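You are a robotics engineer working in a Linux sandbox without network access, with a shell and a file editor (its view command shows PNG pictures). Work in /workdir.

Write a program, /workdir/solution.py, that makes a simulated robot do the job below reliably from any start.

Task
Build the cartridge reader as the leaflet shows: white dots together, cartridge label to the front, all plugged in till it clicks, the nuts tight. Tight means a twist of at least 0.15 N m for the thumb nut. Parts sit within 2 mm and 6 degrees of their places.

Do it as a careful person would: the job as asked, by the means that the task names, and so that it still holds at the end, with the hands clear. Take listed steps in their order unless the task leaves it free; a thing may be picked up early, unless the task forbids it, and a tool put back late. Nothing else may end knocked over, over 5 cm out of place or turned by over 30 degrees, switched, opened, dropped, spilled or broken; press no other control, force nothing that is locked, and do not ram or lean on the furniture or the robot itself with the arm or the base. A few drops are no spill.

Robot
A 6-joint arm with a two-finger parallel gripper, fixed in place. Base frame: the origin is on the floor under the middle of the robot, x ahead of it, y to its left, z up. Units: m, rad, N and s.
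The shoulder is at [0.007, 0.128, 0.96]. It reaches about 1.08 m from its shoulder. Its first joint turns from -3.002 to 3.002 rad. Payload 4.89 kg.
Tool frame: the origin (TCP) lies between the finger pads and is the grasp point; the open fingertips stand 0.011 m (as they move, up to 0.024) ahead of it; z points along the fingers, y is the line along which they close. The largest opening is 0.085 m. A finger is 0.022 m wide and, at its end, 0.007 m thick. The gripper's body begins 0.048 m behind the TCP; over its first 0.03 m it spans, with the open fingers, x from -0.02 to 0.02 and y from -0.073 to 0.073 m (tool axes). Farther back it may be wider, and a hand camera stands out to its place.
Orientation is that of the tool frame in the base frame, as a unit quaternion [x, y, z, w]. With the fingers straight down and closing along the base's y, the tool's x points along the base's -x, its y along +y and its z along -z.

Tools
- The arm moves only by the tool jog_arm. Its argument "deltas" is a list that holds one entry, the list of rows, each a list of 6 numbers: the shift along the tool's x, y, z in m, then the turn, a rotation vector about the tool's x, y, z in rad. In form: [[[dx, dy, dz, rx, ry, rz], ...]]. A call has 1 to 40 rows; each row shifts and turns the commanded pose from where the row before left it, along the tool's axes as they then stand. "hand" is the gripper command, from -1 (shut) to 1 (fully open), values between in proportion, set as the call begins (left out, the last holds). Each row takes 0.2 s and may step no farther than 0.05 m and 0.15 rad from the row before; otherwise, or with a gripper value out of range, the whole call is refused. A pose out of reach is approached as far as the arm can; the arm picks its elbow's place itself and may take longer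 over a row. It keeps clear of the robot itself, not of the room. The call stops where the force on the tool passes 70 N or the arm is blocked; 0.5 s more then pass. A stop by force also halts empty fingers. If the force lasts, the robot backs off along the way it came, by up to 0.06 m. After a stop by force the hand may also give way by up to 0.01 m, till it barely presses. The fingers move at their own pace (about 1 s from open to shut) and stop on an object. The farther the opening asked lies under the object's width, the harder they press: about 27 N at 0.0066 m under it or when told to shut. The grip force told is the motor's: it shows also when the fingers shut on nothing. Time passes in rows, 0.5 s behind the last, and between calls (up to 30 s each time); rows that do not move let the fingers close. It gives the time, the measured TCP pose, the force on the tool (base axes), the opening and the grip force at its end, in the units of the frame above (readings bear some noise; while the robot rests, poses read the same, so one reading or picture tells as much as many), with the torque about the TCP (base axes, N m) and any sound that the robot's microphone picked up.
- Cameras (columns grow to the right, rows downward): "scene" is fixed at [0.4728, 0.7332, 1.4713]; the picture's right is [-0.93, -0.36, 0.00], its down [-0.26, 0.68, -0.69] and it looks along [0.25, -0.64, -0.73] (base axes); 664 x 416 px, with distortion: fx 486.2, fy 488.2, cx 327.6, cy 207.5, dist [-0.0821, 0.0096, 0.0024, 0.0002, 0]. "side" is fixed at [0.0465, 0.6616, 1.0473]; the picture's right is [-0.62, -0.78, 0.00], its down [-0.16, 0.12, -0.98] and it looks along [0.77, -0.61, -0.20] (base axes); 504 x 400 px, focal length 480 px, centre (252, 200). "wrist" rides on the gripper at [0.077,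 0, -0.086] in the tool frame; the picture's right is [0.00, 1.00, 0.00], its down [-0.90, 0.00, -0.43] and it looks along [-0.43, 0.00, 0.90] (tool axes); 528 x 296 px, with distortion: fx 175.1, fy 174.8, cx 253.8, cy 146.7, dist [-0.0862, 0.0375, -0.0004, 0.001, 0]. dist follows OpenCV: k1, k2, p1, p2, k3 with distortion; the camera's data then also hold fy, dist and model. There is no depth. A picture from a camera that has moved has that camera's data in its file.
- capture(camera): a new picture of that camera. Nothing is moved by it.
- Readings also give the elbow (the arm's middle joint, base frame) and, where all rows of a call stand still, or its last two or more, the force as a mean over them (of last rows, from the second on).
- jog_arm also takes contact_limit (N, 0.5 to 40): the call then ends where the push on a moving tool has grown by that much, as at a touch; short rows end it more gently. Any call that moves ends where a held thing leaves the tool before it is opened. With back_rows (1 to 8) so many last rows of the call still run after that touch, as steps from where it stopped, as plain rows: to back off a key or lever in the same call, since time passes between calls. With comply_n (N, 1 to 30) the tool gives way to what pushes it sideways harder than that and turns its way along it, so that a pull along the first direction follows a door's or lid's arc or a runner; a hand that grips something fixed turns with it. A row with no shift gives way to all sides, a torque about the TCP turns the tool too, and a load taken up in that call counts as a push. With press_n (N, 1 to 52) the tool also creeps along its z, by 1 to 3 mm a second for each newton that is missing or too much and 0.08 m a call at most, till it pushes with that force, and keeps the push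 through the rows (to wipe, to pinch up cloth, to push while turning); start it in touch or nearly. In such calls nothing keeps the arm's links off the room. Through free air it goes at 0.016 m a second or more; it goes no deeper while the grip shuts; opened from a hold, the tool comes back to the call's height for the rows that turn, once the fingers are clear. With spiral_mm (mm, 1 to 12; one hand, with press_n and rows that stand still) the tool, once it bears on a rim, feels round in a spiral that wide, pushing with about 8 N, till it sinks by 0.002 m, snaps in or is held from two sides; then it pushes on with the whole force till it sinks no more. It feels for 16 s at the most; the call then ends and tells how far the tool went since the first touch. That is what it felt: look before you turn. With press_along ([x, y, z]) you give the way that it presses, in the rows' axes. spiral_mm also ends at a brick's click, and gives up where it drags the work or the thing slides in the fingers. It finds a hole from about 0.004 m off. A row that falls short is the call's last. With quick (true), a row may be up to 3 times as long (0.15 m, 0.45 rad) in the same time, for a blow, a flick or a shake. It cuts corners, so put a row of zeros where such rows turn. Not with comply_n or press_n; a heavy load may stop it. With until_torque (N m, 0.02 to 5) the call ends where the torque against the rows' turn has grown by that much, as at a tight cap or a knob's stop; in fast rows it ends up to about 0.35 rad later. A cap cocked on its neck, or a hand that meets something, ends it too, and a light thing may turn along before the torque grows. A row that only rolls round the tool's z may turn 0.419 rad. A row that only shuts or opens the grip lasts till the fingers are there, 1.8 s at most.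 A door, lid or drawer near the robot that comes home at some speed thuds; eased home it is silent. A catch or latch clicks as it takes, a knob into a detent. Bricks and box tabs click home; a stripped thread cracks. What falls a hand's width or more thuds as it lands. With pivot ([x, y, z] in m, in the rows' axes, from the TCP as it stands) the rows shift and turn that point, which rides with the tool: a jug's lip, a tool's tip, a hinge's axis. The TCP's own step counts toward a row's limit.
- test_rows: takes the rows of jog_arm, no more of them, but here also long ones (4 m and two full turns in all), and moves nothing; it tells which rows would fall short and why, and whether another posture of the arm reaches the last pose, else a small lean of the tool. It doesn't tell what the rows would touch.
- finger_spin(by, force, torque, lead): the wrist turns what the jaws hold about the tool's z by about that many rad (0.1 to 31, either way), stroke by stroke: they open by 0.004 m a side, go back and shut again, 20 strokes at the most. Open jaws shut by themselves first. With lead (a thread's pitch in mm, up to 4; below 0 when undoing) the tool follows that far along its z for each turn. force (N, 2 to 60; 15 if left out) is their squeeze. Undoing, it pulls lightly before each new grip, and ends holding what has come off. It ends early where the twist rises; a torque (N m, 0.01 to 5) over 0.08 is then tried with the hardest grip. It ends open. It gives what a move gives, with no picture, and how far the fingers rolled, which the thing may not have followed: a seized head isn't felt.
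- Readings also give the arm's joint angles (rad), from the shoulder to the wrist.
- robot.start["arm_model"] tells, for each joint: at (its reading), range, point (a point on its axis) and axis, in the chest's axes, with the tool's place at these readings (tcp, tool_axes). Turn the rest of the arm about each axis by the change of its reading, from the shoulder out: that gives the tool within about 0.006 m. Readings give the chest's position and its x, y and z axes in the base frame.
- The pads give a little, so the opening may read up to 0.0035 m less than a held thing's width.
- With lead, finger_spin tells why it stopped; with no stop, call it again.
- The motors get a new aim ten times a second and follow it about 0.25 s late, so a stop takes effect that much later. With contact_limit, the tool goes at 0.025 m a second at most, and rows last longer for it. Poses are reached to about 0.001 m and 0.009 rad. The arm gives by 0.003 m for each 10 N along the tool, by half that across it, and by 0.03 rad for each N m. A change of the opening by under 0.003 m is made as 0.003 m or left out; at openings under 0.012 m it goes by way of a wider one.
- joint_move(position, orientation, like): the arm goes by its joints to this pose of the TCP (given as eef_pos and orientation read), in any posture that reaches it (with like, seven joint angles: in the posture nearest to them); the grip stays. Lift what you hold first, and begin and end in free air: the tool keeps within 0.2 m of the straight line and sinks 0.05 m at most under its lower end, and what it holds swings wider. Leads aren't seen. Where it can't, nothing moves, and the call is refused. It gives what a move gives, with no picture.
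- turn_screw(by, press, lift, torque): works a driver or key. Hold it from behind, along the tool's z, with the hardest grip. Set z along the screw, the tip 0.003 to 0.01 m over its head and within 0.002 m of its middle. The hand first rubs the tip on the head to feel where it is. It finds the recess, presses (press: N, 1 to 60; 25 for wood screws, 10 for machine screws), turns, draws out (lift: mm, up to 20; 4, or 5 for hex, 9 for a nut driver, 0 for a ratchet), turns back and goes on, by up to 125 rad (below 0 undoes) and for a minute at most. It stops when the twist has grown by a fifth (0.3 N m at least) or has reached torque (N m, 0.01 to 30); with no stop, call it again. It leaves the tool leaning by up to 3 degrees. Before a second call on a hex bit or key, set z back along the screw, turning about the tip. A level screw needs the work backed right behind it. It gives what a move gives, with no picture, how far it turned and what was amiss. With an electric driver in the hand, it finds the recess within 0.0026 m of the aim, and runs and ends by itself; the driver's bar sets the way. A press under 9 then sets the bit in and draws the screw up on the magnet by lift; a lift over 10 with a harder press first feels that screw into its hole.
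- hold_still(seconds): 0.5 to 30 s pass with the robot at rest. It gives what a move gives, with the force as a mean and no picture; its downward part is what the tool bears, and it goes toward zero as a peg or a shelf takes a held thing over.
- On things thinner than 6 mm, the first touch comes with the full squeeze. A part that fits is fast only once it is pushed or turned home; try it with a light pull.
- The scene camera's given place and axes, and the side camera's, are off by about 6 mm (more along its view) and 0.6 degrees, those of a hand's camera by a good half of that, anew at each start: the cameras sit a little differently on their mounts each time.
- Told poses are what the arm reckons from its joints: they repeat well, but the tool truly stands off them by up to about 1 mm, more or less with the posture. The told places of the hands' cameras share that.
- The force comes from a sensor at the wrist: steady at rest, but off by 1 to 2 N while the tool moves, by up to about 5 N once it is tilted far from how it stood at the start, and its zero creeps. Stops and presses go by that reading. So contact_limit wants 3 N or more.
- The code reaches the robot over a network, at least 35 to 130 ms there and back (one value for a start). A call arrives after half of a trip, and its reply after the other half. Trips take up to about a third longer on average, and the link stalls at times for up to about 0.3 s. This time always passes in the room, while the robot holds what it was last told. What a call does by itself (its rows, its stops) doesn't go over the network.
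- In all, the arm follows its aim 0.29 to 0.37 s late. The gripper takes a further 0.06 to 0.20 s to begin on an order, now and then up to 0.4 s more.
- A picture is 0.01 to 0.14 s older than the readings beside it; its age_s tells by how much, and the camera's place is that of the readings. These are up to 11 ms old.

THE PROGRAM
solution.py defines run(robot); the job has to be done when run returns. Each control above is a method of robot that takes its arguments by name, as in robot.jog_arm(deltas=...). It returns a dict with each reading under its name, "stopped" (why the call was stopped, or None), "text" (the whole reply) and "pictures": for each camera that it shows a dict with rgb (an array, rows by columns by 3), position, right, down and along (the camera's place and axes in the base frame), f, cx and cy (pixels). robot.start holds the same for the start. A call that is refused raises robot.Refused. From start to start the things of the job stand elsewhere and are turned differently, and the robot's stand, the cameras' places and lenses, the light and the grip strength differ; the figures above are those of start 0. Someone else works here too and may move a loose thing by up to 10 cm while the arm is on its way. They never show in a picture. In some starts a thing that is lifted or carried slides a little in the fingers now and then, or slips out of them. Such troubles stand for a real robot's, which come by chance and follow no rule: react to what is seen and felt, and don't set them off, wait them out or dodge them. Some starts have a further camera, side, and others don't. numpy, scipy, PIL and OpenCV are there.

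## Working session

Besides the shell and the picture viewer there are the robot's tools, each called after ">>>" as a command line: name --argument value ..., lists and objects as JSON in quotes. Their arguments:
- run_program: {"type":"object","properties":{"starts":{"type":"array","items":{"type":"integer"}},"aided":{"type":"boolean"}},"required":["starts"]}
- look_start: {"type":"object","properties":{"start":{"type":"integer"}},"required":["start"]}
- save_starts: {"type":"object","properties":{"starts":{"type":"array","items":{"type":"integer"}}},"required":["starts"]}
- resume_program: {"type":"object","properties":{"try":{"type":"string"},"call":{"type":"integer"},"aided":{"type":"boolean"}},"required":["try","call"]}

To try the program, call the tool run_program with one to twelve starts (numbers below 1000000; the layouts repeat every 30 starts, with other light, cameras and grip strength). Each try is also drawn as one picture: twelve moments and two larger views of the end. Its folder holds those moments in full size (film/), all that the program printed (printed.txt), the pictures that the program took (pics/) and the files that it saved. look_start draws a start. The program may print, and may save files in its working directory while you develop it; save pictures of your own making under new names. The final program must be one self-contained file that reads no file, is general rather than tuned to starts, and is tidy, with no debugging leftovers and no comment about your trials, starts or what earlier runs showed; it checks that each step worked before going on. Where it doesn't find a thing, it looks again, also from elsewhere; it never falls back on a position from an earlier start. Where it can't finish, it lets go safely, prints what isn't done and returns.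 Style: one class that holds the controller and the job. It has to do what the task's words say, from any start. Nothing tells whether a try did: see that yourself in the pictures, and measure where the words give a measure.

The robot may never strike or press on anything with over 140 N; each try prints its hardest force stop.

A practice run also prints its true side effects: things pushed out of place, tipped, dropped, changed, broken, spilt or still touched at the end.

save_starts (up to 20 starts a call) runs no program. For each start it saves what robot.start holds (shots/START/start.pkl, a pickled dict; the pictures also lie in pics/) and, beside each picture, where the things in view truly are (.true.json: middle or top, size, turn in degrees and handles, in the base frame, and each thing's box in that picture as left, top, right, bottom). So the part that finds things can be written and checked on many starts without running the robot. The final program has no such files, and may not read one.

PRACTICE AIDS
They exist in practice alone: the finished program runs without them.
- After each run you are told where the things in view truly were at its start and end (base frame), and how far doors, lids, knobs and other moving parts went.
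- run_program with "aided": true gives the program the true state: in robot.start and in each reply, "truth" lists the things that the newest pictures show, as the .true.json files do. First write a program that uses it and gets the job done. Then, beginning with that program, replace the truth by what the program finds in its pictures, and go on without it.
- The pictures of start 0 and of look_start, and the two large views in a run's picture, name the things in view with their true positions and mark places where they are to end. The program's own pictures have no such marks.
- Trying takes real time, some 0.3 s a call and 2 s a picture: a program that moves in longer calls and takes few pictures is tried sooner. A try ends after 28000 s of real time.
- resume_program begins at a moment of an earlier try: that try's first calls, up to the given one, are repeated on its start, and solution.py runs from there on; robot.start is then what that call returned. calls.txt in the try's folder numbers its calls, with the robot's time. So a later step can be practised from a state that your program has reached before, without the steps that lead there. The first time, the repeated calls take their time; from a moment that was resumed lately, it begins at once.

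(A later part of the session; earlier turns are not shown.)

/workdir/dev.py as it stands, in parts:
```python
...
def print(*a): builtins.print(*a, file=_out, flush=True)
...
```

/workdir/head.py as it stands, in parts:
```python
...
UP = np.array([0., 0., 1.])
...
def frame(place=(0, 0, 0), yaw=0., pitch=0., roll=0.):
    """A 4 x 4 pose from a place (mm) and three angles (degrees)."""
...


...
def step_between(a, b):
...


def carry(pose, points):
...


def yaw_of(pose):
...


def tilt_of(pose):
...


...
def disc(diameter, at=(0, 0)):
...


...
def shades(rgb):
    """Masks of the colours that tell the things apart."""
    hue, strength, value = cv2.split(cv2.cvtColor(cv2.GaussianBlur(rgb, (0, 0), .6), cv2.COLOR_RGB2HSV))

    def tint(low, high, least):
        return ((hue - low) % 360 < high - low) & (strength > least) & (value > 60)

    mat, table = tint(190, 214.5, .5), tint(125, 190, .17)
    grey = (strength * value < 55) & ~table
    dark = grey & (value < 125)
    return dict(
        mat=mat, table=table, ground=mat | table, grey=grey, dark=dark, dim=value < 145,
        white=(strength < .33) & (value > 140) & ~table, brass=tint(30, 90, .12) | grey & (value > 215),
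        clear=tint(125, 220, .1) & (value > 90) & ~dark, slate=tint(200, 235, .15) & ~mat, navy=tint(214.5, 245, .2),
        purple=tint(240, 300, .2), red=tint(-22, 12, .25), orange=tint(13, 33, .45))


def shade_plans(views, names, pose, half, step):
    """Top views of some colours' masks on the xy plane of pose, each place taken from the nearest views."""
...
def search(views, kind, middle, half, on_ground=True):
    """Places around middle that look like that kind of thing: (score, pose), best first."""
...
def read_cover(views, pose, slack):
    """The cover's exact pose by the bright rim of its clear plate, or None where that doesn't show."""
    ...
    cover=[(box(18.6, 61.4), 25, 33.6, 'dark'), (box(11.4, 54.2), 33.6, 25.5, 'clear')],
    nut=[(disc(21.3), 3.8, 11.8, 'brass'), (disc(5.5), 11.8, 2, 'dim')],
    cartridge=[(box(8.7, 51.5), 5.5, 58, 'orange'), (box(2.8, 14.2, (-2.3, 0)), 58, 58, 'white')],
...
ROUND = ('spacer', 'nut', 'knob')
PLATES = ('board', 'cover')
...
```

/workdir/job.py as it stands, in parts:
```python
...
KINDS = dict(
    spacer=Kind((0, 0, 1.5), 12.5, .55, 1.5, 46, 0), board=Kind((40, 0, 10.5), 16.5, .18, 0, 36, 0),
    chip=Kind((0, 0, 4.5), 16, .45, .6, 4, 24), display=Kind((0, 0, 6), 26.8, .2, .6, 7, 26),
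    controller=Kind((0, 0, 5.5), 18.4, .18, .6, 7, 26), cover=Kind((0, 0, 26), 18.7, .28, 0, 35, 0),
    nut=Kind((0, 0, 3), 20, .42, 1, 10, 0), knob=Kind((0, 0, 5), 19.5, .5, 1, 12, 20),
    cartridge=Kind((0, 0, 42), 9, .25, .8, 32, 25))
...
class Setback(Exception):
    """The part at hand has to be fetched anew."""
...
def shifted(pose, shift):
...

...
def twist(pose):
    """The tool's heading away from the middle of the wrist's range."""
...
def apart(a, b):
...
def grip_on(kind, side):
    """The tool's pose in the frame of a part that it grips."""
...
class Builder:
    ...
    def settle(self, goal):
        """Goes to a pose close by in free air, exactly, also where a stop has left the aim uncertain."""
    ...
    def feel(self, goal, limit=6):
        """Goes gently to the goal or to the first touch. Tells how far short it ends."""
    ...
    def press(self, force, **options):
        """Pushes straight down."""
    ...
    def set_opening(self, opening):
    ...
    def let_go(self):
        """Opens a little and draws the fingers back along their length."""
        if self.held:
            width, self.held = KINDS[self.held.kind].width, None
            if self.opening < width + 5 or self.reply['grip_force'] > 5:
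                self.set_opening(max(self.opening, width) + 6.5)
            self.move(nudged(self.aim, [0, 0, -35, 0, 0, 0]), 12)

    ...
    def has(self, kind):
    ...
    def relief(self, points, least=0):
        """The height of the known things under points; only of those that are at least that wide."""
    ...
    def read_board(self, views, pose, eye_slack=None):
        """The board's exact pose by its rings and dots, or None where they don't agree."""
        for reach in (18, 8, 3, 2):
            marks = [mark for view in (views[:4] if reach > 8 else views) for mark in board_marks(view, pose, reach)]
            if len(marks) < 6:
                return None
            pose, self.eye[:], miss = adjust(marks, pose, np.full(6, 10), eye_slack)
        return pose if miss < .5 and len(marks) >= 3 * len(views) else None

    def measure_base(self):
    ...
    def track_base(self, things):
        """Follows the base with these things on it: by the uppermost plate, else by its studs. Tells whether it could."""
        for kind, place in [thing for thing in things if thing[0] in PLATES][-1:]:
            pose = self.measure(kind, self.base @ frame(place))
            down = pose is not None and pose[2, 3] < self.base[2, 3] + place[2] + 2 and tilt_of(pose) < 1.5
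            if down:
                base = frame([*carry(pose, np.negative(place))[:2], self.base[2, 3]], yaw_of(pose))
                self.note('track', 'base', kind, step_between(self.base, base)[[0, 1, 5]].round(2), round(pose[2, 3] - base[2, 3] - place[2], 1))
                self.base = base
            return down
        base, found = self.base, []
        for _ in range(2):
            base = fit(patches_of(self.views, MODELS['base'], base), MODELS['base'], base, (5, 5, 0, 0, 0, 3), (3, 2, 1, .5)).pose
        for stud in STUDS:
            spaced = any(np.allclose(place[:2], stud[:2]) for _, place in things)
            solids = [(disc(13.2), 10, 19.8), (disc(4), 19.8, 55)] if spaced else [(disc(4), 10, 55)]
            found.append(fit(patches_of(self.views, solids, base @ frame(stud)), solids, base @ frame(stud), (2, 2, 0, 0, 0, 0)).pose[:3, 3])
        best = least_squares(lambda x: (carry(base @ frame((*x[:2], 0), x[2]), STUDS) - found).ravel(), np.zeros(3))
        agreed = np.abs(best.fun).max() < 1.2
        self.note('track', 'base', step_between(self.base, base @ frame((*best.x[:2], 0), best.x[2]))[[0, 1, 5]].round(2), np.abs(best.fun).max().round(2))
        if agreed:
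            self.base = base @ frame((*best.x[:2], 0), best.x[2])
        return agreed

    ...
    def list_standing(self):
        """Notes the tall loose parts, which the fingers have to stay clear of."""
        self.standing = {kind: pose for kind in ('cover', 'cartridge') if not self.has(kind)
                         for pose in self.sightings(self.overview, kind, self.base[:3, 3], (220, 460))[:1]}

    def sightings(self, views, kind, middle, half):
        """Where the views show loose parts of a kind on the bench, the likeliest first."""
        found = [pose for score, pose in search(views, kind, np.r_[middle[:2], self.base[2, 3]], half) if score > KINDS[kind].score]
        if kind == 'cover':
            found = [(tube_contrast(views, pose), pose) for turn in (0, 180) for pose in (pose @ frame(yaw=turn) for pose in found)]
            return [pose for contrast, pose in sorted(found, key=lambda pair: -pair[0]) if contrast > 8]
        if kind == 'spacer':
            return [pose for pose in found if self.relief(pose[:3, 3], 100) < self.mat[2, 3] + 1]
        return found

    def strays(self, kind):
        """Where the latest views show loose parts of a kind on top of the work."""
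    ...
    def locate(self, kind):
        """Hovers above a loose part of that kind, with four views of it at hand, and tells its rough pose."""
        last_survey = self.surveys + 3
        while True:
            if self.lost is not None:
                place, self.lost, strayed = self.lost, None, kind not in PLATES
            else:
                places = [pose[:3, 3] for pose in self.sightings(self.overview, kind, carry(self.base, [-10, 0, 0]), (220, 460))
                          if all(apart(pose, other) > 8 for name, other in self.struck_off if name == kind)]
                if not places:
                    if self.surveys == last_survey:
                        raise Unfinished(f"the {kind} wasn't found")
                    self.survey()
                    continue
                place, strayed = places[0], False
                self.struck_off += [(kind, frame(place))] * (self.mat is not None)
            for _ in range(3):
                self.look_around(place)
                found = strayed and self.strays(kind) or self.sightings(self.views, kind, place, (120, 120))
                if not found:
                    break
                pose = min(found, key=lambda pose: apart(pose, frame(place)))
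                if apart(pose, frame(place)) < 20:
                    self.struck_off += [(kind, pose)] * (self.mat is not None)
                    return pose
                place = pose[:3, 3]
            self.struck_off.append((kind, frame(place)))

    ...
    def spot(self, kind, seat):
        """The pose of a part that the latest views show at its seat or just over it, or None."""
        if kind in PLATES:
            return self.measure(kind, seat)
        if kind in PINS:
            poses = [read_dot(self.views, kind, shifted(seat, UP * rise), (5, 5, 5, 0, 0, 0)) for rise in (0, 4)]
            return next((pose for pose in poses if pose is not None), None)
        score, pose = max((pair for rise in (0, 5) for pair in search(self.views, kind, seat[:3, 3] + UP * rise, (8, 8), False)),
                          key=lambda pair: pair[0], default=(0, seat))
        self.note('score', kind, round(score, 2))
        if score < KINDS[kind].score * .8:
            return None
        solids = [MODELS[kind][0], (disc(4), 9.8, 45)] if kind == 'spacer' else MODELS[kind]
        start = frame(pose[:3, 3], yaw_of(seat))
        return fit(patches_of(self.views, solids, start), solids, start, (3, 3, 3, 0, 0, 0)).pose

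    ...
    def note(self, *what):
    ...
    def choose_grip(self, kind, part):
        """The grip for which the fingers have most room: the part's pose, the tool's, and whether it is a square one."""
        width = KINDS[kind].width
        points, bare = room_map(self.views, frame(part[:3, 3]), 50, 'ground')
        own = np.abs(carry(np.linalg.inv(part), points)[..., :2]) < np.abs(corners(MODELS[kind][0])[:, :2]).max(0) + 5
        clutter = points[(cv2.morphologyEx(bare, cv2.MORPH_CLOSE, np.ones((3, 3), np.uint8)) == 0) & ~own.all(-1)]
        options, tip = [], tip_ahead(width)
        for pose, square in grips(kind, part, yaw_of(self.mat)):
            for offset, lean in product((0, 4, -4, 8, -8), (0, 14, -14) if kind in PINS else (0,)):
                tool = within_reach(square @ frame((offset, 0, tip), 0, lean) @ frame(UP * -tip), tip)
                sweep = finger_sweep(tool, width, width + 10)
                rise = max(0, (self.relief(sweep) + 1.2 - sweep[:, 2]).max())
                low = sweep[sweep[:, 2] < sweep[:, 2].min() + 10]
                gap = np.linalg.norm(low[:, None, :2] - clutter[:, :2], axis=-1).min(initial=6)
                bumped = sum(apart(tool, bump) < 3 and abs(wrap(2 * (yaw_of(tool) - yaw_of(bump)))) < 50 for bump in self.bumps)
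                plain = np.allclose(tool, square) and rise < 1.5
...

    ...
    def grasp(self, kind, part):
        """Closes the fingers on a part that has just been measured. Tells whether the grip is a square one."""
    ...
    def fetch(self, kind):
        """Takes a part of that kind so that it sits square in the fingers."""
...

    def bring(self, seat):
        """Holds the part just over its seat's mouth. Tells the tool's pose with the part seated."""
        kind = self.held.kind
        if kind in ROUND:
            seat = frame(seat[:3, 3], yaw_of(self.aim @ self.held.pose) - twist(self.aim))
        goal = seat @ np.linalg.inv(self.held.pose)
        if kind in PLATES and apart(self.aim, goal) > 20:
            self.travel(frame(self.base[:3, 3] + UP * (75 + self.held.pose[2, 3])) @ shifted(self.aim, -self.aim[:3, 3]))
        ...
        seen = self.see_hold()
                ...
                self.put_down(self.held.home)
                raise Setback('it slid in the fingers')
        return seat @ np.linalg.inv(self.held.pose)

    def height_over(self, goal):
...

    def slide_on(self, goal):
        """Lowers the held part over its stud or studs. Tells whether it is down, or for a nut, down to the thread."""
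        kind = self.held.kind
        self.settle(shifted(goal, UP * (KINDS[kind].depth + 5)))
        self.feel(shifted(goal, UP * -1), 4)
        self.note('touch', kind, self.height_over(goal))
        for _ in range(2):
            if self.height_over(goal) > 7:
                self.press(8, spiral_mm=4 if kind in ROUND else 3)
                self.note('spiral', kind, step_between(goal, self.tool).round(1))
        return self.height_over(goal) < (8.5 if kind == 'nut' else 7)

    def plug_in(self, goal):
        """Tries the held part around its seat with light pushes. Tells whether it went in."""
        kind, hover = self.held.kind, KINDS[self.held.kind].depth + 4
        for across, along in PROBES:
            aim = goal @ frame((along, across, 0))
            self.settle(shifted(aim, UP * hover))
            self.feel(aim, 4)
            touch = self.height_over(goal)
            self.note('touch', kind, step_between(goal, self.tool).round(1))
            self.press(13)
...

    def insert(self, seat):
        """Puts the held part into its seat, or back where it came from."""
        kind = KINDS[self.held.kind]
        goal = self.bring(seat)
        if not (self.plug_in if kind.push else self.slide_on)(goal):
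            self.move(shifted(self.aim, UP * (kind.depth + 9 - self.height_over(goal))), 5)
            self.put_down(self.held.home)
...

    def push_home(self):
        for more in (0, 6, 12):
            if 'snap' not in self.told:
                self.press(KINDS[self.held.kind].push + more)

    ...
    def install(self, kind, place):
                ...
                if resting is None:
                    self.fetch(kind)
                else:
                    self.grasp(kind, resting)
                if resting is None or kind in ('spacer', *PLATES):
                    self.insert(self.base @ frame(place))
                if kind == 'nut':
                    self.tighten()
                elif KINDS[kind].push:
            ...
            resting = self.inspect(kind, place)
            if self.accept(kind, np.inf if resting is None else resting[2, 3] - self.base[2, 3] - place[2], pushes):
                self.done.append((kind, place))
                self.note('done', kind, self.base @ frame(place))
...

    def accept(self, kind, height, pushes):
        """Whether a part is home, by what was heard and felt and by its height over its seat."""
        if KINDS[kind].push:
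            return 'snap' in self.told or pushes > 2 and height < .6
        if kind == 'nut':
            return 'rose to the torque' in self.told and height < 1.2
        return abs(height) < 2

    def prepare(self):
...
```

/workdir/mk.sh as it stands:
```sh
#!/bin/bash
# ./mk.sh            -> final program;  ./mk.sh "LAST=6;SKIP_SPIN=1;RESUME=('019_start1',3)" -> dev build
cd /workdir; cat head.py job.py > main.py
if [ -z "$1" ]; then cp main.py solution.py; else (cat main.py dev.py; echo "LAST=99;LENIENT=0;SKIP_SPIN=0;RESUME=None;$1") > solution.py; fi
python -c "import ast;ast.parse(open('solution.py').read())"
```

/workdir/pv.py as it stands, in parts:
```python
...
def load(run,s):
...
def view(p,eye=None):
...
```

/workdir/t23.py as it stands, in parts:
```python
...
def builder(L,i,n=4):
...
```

View /workdir/v/a.png

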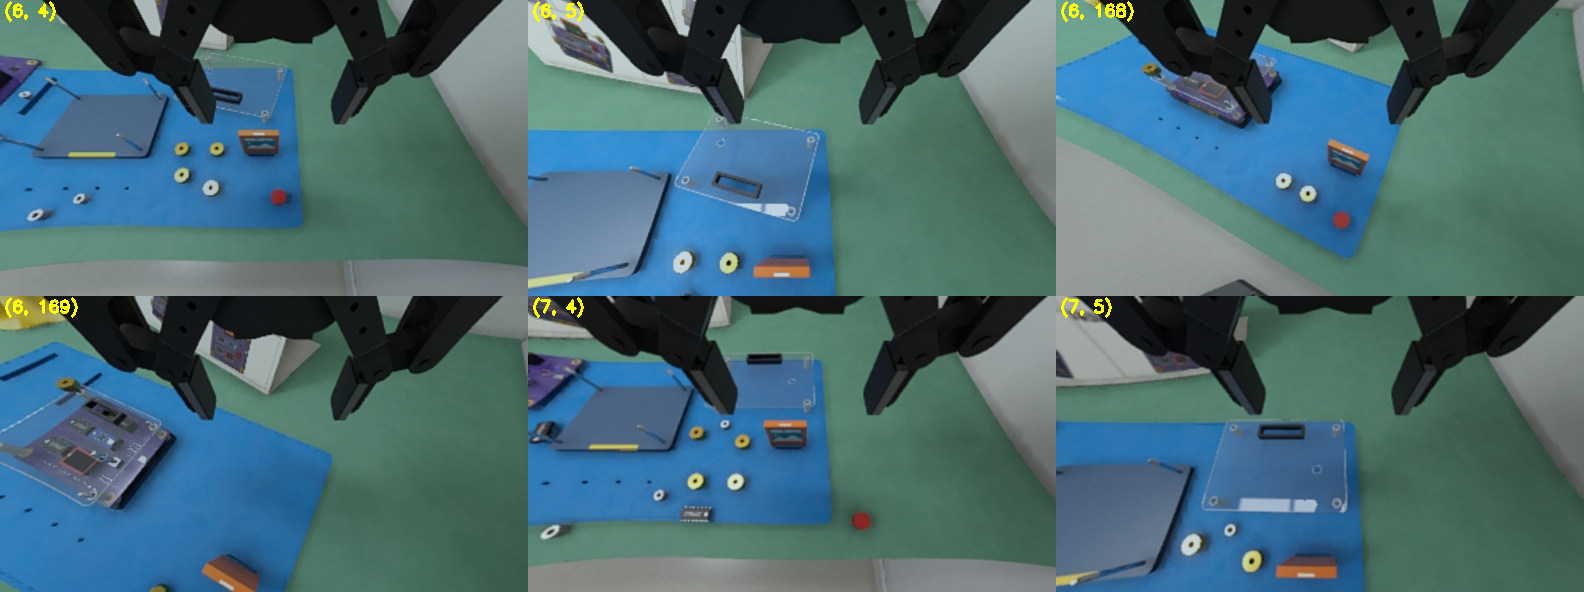

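```bash
cd /workdir && cp head.py head_v3.py && cp job.py job_v3.py && python - <<'E'
import re
h=open('head.py').read(); j=open('job.py').read()
def sub(s,a,b):
    assert s.count(a)==1,(s.count(a),a)
    return s.replace(a,b)
h=sub(h,"""    dark = grey & (value < 125)
    return dict(
        mat=mat, table=table, ground=mat | table, grey=grey, dark=dark, dim=value < 145,
        white=(strength < .33) & (value > 140) & ~table, brass=tint(30, 90, .12) | grey & (value > 215),
""","""    dark, white, brass = grey & (value < 125), (strength < .33) & (value > 140) & ~table, tint(30, 90, .12)
    return dict(
        mat=mat, table=table, ground=mat | table, grey=grey, dark=dark, dim=value < 145,
        white=white, brass=brass | grey & (value > 215), shiny=brass | white,
""")
h=sub(h,"nut=[(disc(21.3), 3.8, 11.8, 'brass')","nut=[(disc(21.3), 3.8, 11.8, 'shiny')")
j=sub(j,"""        return pose if miss < .5 and len(marks) >= 3 * len(views) else None
""","""        purple = shade_plans(views, ['purple'], pose @ frame(UP * 8.6), (55, 80), 4.).mean()
        return pose if miss < .5 and len(marks) >= 3 * len(views) and purple > .2 else None
""")
j=sub(j,"""            down = pose is not None and pose[2, 3] < self.base[2, 3] + place[2] + 2 and tilt_of(pose) < 1.5
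""","""            down = pose is not None and pose[2, 3] < self.base[2, 3] + place[2] + 22 and tilt_of(pose) < 6
""")
j=sub(j,"""            width, self.held = KINDS[self.held.kind].width, None
            if self.opening < width + 5 or self.reply['grip_force'] > 5:
                self.set_opening(max(self.opening, width) + 6.5)
""","""            kind, self.held = self.held.kind, None
            self.set_opening(max(self.opening, KINDS[kind].width) + (14 if kind in PLATES else 7))
""")
j=sub(j,"""                rise = max(0, (self.relief(sweep) + 1.2 - sweep[:, 2]).max())
""","""                rise = max(0, (self.relief(sweep) + 1.2 - sweep[:, 2]).max())
                if kind in PLATES:
                    rise = max(0, KINDS[kind].tips[2] - carry(np.linalg.inv(part), sweep)[:, 2].min())
""")
a=j.index("    def slide_on("); b=j.index("    def plug_in(")
j=j[:a]+'''    def slide_on(self, goal):
        """Lowers the held part over its stud or studs. Tells whether it is down, or for a nut, down to the thread."""
        kind = self.held.kind
        down = 6.5 if kind == 'nut' else 3
        for force in (8, 11, 14, 17):
            self.feel(shifted(goal, UP * -1), 4)
            self.note('touch', kind, self.height_over(goal))
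            if self.height_over(goal) > down:
                self.press(force)
                self.note('plain', kind, step_between(goal, self.tool).round(1))
            if self.height_over(goal) > KINDS[kind].depth - 3.5:
                self.press(8, spiral_mm=4 if kind in ROUND else 3)
                self.note('spiral', kind, step_between(goal, self.tool).round(1))
            if self.height_over(goal) <= down:
                return True
            if self.height_over(goal) > KINDS[kind].depth - 3.5 and force > 8:
                break
            goal = shifted(self.aim, UP * -self.height_over(goal))
        return False

'''+j[b:]
j=sub(j,"""        goal = self.bring(seat)
        if not (self.plug_in""","""        goal = self.bring(seat)
        self.settle(shifted(goal, UP * (kind.depth + 4)))
        if not (self.plug_in""")
j=sub(j,"""            if 'snap' not in self.told:
""","""            if not self.clicked():
""")
j=sub(j,"""    def push_home(self):""","""    def clicked(self):
        return self.told.rfind('snap') > self.told.rfind('pop')

    def push_home(self):""")
j=sub(j,"""                    self.fetch(kind)
                else:
                    self.grasp(kind, resting)
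                if resting is None or kind in ('spacer', *PLATES):
                    self.insert(self.base @ frame(place))
""","""                    self.fetch(kind)
                    self.insert(self.base @ frame(place))
                else:
                    self.grasp(kind, resting)
                    if not KINDS[kind].push:
                        self.slide_on(self.seated(self.base @ frame(place)))
""")
j=sub(j,"""    def bring(self, seat):
        \"\"\"Holds the part just over its seat's mouth. Tells the tool's pose with the part seated.\"\"\"
        kind = self.held.kind
        if kind in ROUND:
            seat = frame(seat[:3, 3], yaw_of(self.aim @ self.held.pose) - twist(self.aim))
        goal = seat @ np.linalg.inv(self.held.pose)
""","""    def seated(self, seat):
        \"\"\"The tool's pose with the held part in its seat.\"\"\"
        if self.held.kind in ROUND:
            seat = frame(seat[:3, 3], yaw_of(self.aim @ self.held.pose) - twist(self.aim) * (apart(self.aim, seat) > 10))
        return seat @ np.linalg.inv(self.held.pose)

    def bring(self, seat):
        \"\"\"Holds the part just over its seat's mouth and looks how it sits in the fingers.\"\"\"
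        kind, goal = self.held.kind, self.seated(seat)
""")
j=sub(j,"""                raise Setback('it slid in the fingers')
        return seat @ np.linalg.inv(self.held.pose)
""","""                raise Setback('it slid in the fingers')
""")
j=sub(j,"""        goal = self.bring(seat)
""","""        self.bring(seat)
        goal = self.seated(seat)
""")
j=sub(j,"""            if self.accept(kind, np.inf if resting is None else resting[2, 3] - self.base[2, 3] - place[2], pushes):
""","""            if self.accept(kind, np.inf if resting is None else self.standing_off(kind, place, resting), pushes):
""")
j=sub(j,"""    def accept(self, kind, height, pushes):""","""    def standing_off(self, kind, place, pose):
        \"\"\"How far a part stands over its seat.\"\"\"
        return abs(pose[2, 3] - self.base[2, 3] - place[2]) + max(tilt_of(pose) - .5, 0) * 2 * (kind in PLATES)

    def accept(self, kind, height, pushes):""")
j=sub(j,"""            return 'snap' in self.told or pushes > 2 and height < .6
""","""            return self.clicked() or pushes > 2 and height < 1.2
""")
j=sub(j,"""        return abs(height) < 2
""","""        return height < 2
""")
j=sub(j,"""        if score < KINDS[kind].score * .8:
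""","""        if score < KINDS[kind].score * (.95 if kind == 'spacer' else .7):
""")
j=sub(j,"""                found = strayed and self.strays(kind) or self.sightings(self.views, kind, place, (120, 120))
""","""                found = self.sightings(self.views, kind, place, (120, 120)) or strayed and self.strays(kind)
""")
j=sub(j,"""        self.standing = {kind: pose for kind in ('cover', 'cartridge') if not self.has(kind)
                         for pose in self.sightings(self.overview, kind, self.base[:3, 3], (220, 460))[:1]}
""","""        self.standing = {kind: pose for kind in ('cover', 'cartridge') if not self.has(kind)
                         for pose in self.sightings(self.overview, kind, self.base[:3, 3], (220, 460))[:1]}
        if 'cover' in self.standing:
            nearest = sorted(self.overview, key=lambda view: apart(view.told, self.standing['cover']))[:2]
            exact = read_cover(nearest, self.standing['cover'], np.array([5, 5, 2, 2, 2, 5]))
            self.standing.update({} if exact is None else {'cover': exact})
""")
j=sub(j,"""    def sightings(self, views, kind, middle, half):""","""    def sightings(self, views, kind, middle, half, least=1.):""")
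j=sub(j,"""        found = [pose for score, pose in search(views, kind, np.r_[middle[:2], self.base[2, 3]], half) if score > KINDS[kind].score]
""","""        found = [pose for score, pose in search(views, kind, np.r_[middle[:2], self.base[2, 3]], half)
                 if score > KINDS[kind].score * least]
""")
j=sub(j,"""                places = [pose[:3, 3] for pose in self.sightings(self.overview, kind, carry(self.base, [-10, 0, 0]), (220, 460))
""","""                least = .7 if self.surveys > last_survey - 2 else 1
                places = [pose[:3, 3] for pose in self.sightings(self.overview, kind, carry(self.base, [-10, 0, 0]), (220, 460), least)
""")
open('head.py','w').write(h); open('job.py','w').write(j)
E
./mk.sh "SKIP_SPIN=1"; cat > t25.py <<'E'
from t23 import *
L=load('023',17); b=builder(L,67); b.bumps=[]
part=frame((899.6,351.2,743.8))
p,tool,sq=b.choose_grip('board',part); print(step_between(part@grip_on('board',90),tool),step_between(part@grip_on('board',-90),tool),tilt_of(tool))
L=load('023',6)
for i0 in (2,166,172,189):
    b=builder(L,170); ov=[view(p,L[30]['eye']) for p in L[i0:i0+6]]
    print([(round(sc,2),p[:2,3].round()) for sc,p in search(ov,'nut',b.base[:3,3],(220,460))])
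E
OPENBLAS_NUM_THREADS=1 python t25.py
```

```text
[ 1.2  3.1 -3.   7.5 -2.8 -0. ] [  -1.2   -3.1   -3.    -4.4  -11.8 -179.6] 172.00000000000006
[(0.84, array([ 683., -109.])), (0.82, array([642., -64.])), (0.8, array([683., -54.])), (0.78, array([ 623., -109.])), (0.31, array([878., -68.])), (0.3, array([812., 542.])), (0.26, array([526., 384.])), (0.26, array([867., 471.]))]
[(0.86, array([ 623., -148.])), (0.75, array([ 623., -109.])), (0.34, array([797., 184.])), (0.32, array([531., 402.])), (0.3, array([812., 544.])), (0.29, array([ 532., -119.])), (0.28, array([531., 129.])), (0.27, array([536., 502.]))]
[(0.79, array([ 623., -148.])), (0.75, array([ 623., -109.])), (0.4, array([802., 184.])), (0.32, array([530., 349.])), (0.27, array([811., 540.])), (0.25, array([873., 472.])), (0.25, array([897., 464.])), (0.24, array([911., 460.]))]
[(0.85, array([ 623., -148.])), (0.4, array([796., 185.])), (0.38, array([797., -10.])), (0.29, array([533., 517.])), (0.29, array([535., 491.])), (0.29, array([533., 504.])), (0.29, array([532., 451.])), (0.29, array([813., 542.]))]
```

```bash
cd /workdir && python - <<'E'
j=open('job.py').read()
a="""        if kind == 'spacer':
            return [pose for pose in found if self.relief(pose[:3, 3], 100) < self.mat[2, 3] + 1]
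        return found
"""
b="""        return [pose for pose in found if (np.abs(step_between(self.base, pose)[:2]) > [63, 86]).any()]
"""
assert a in j
open('job.py','w').write(j.replace(a,b))
E
./mk.sh "SKIP_SPIN=1"
```

```text
(no output)
```

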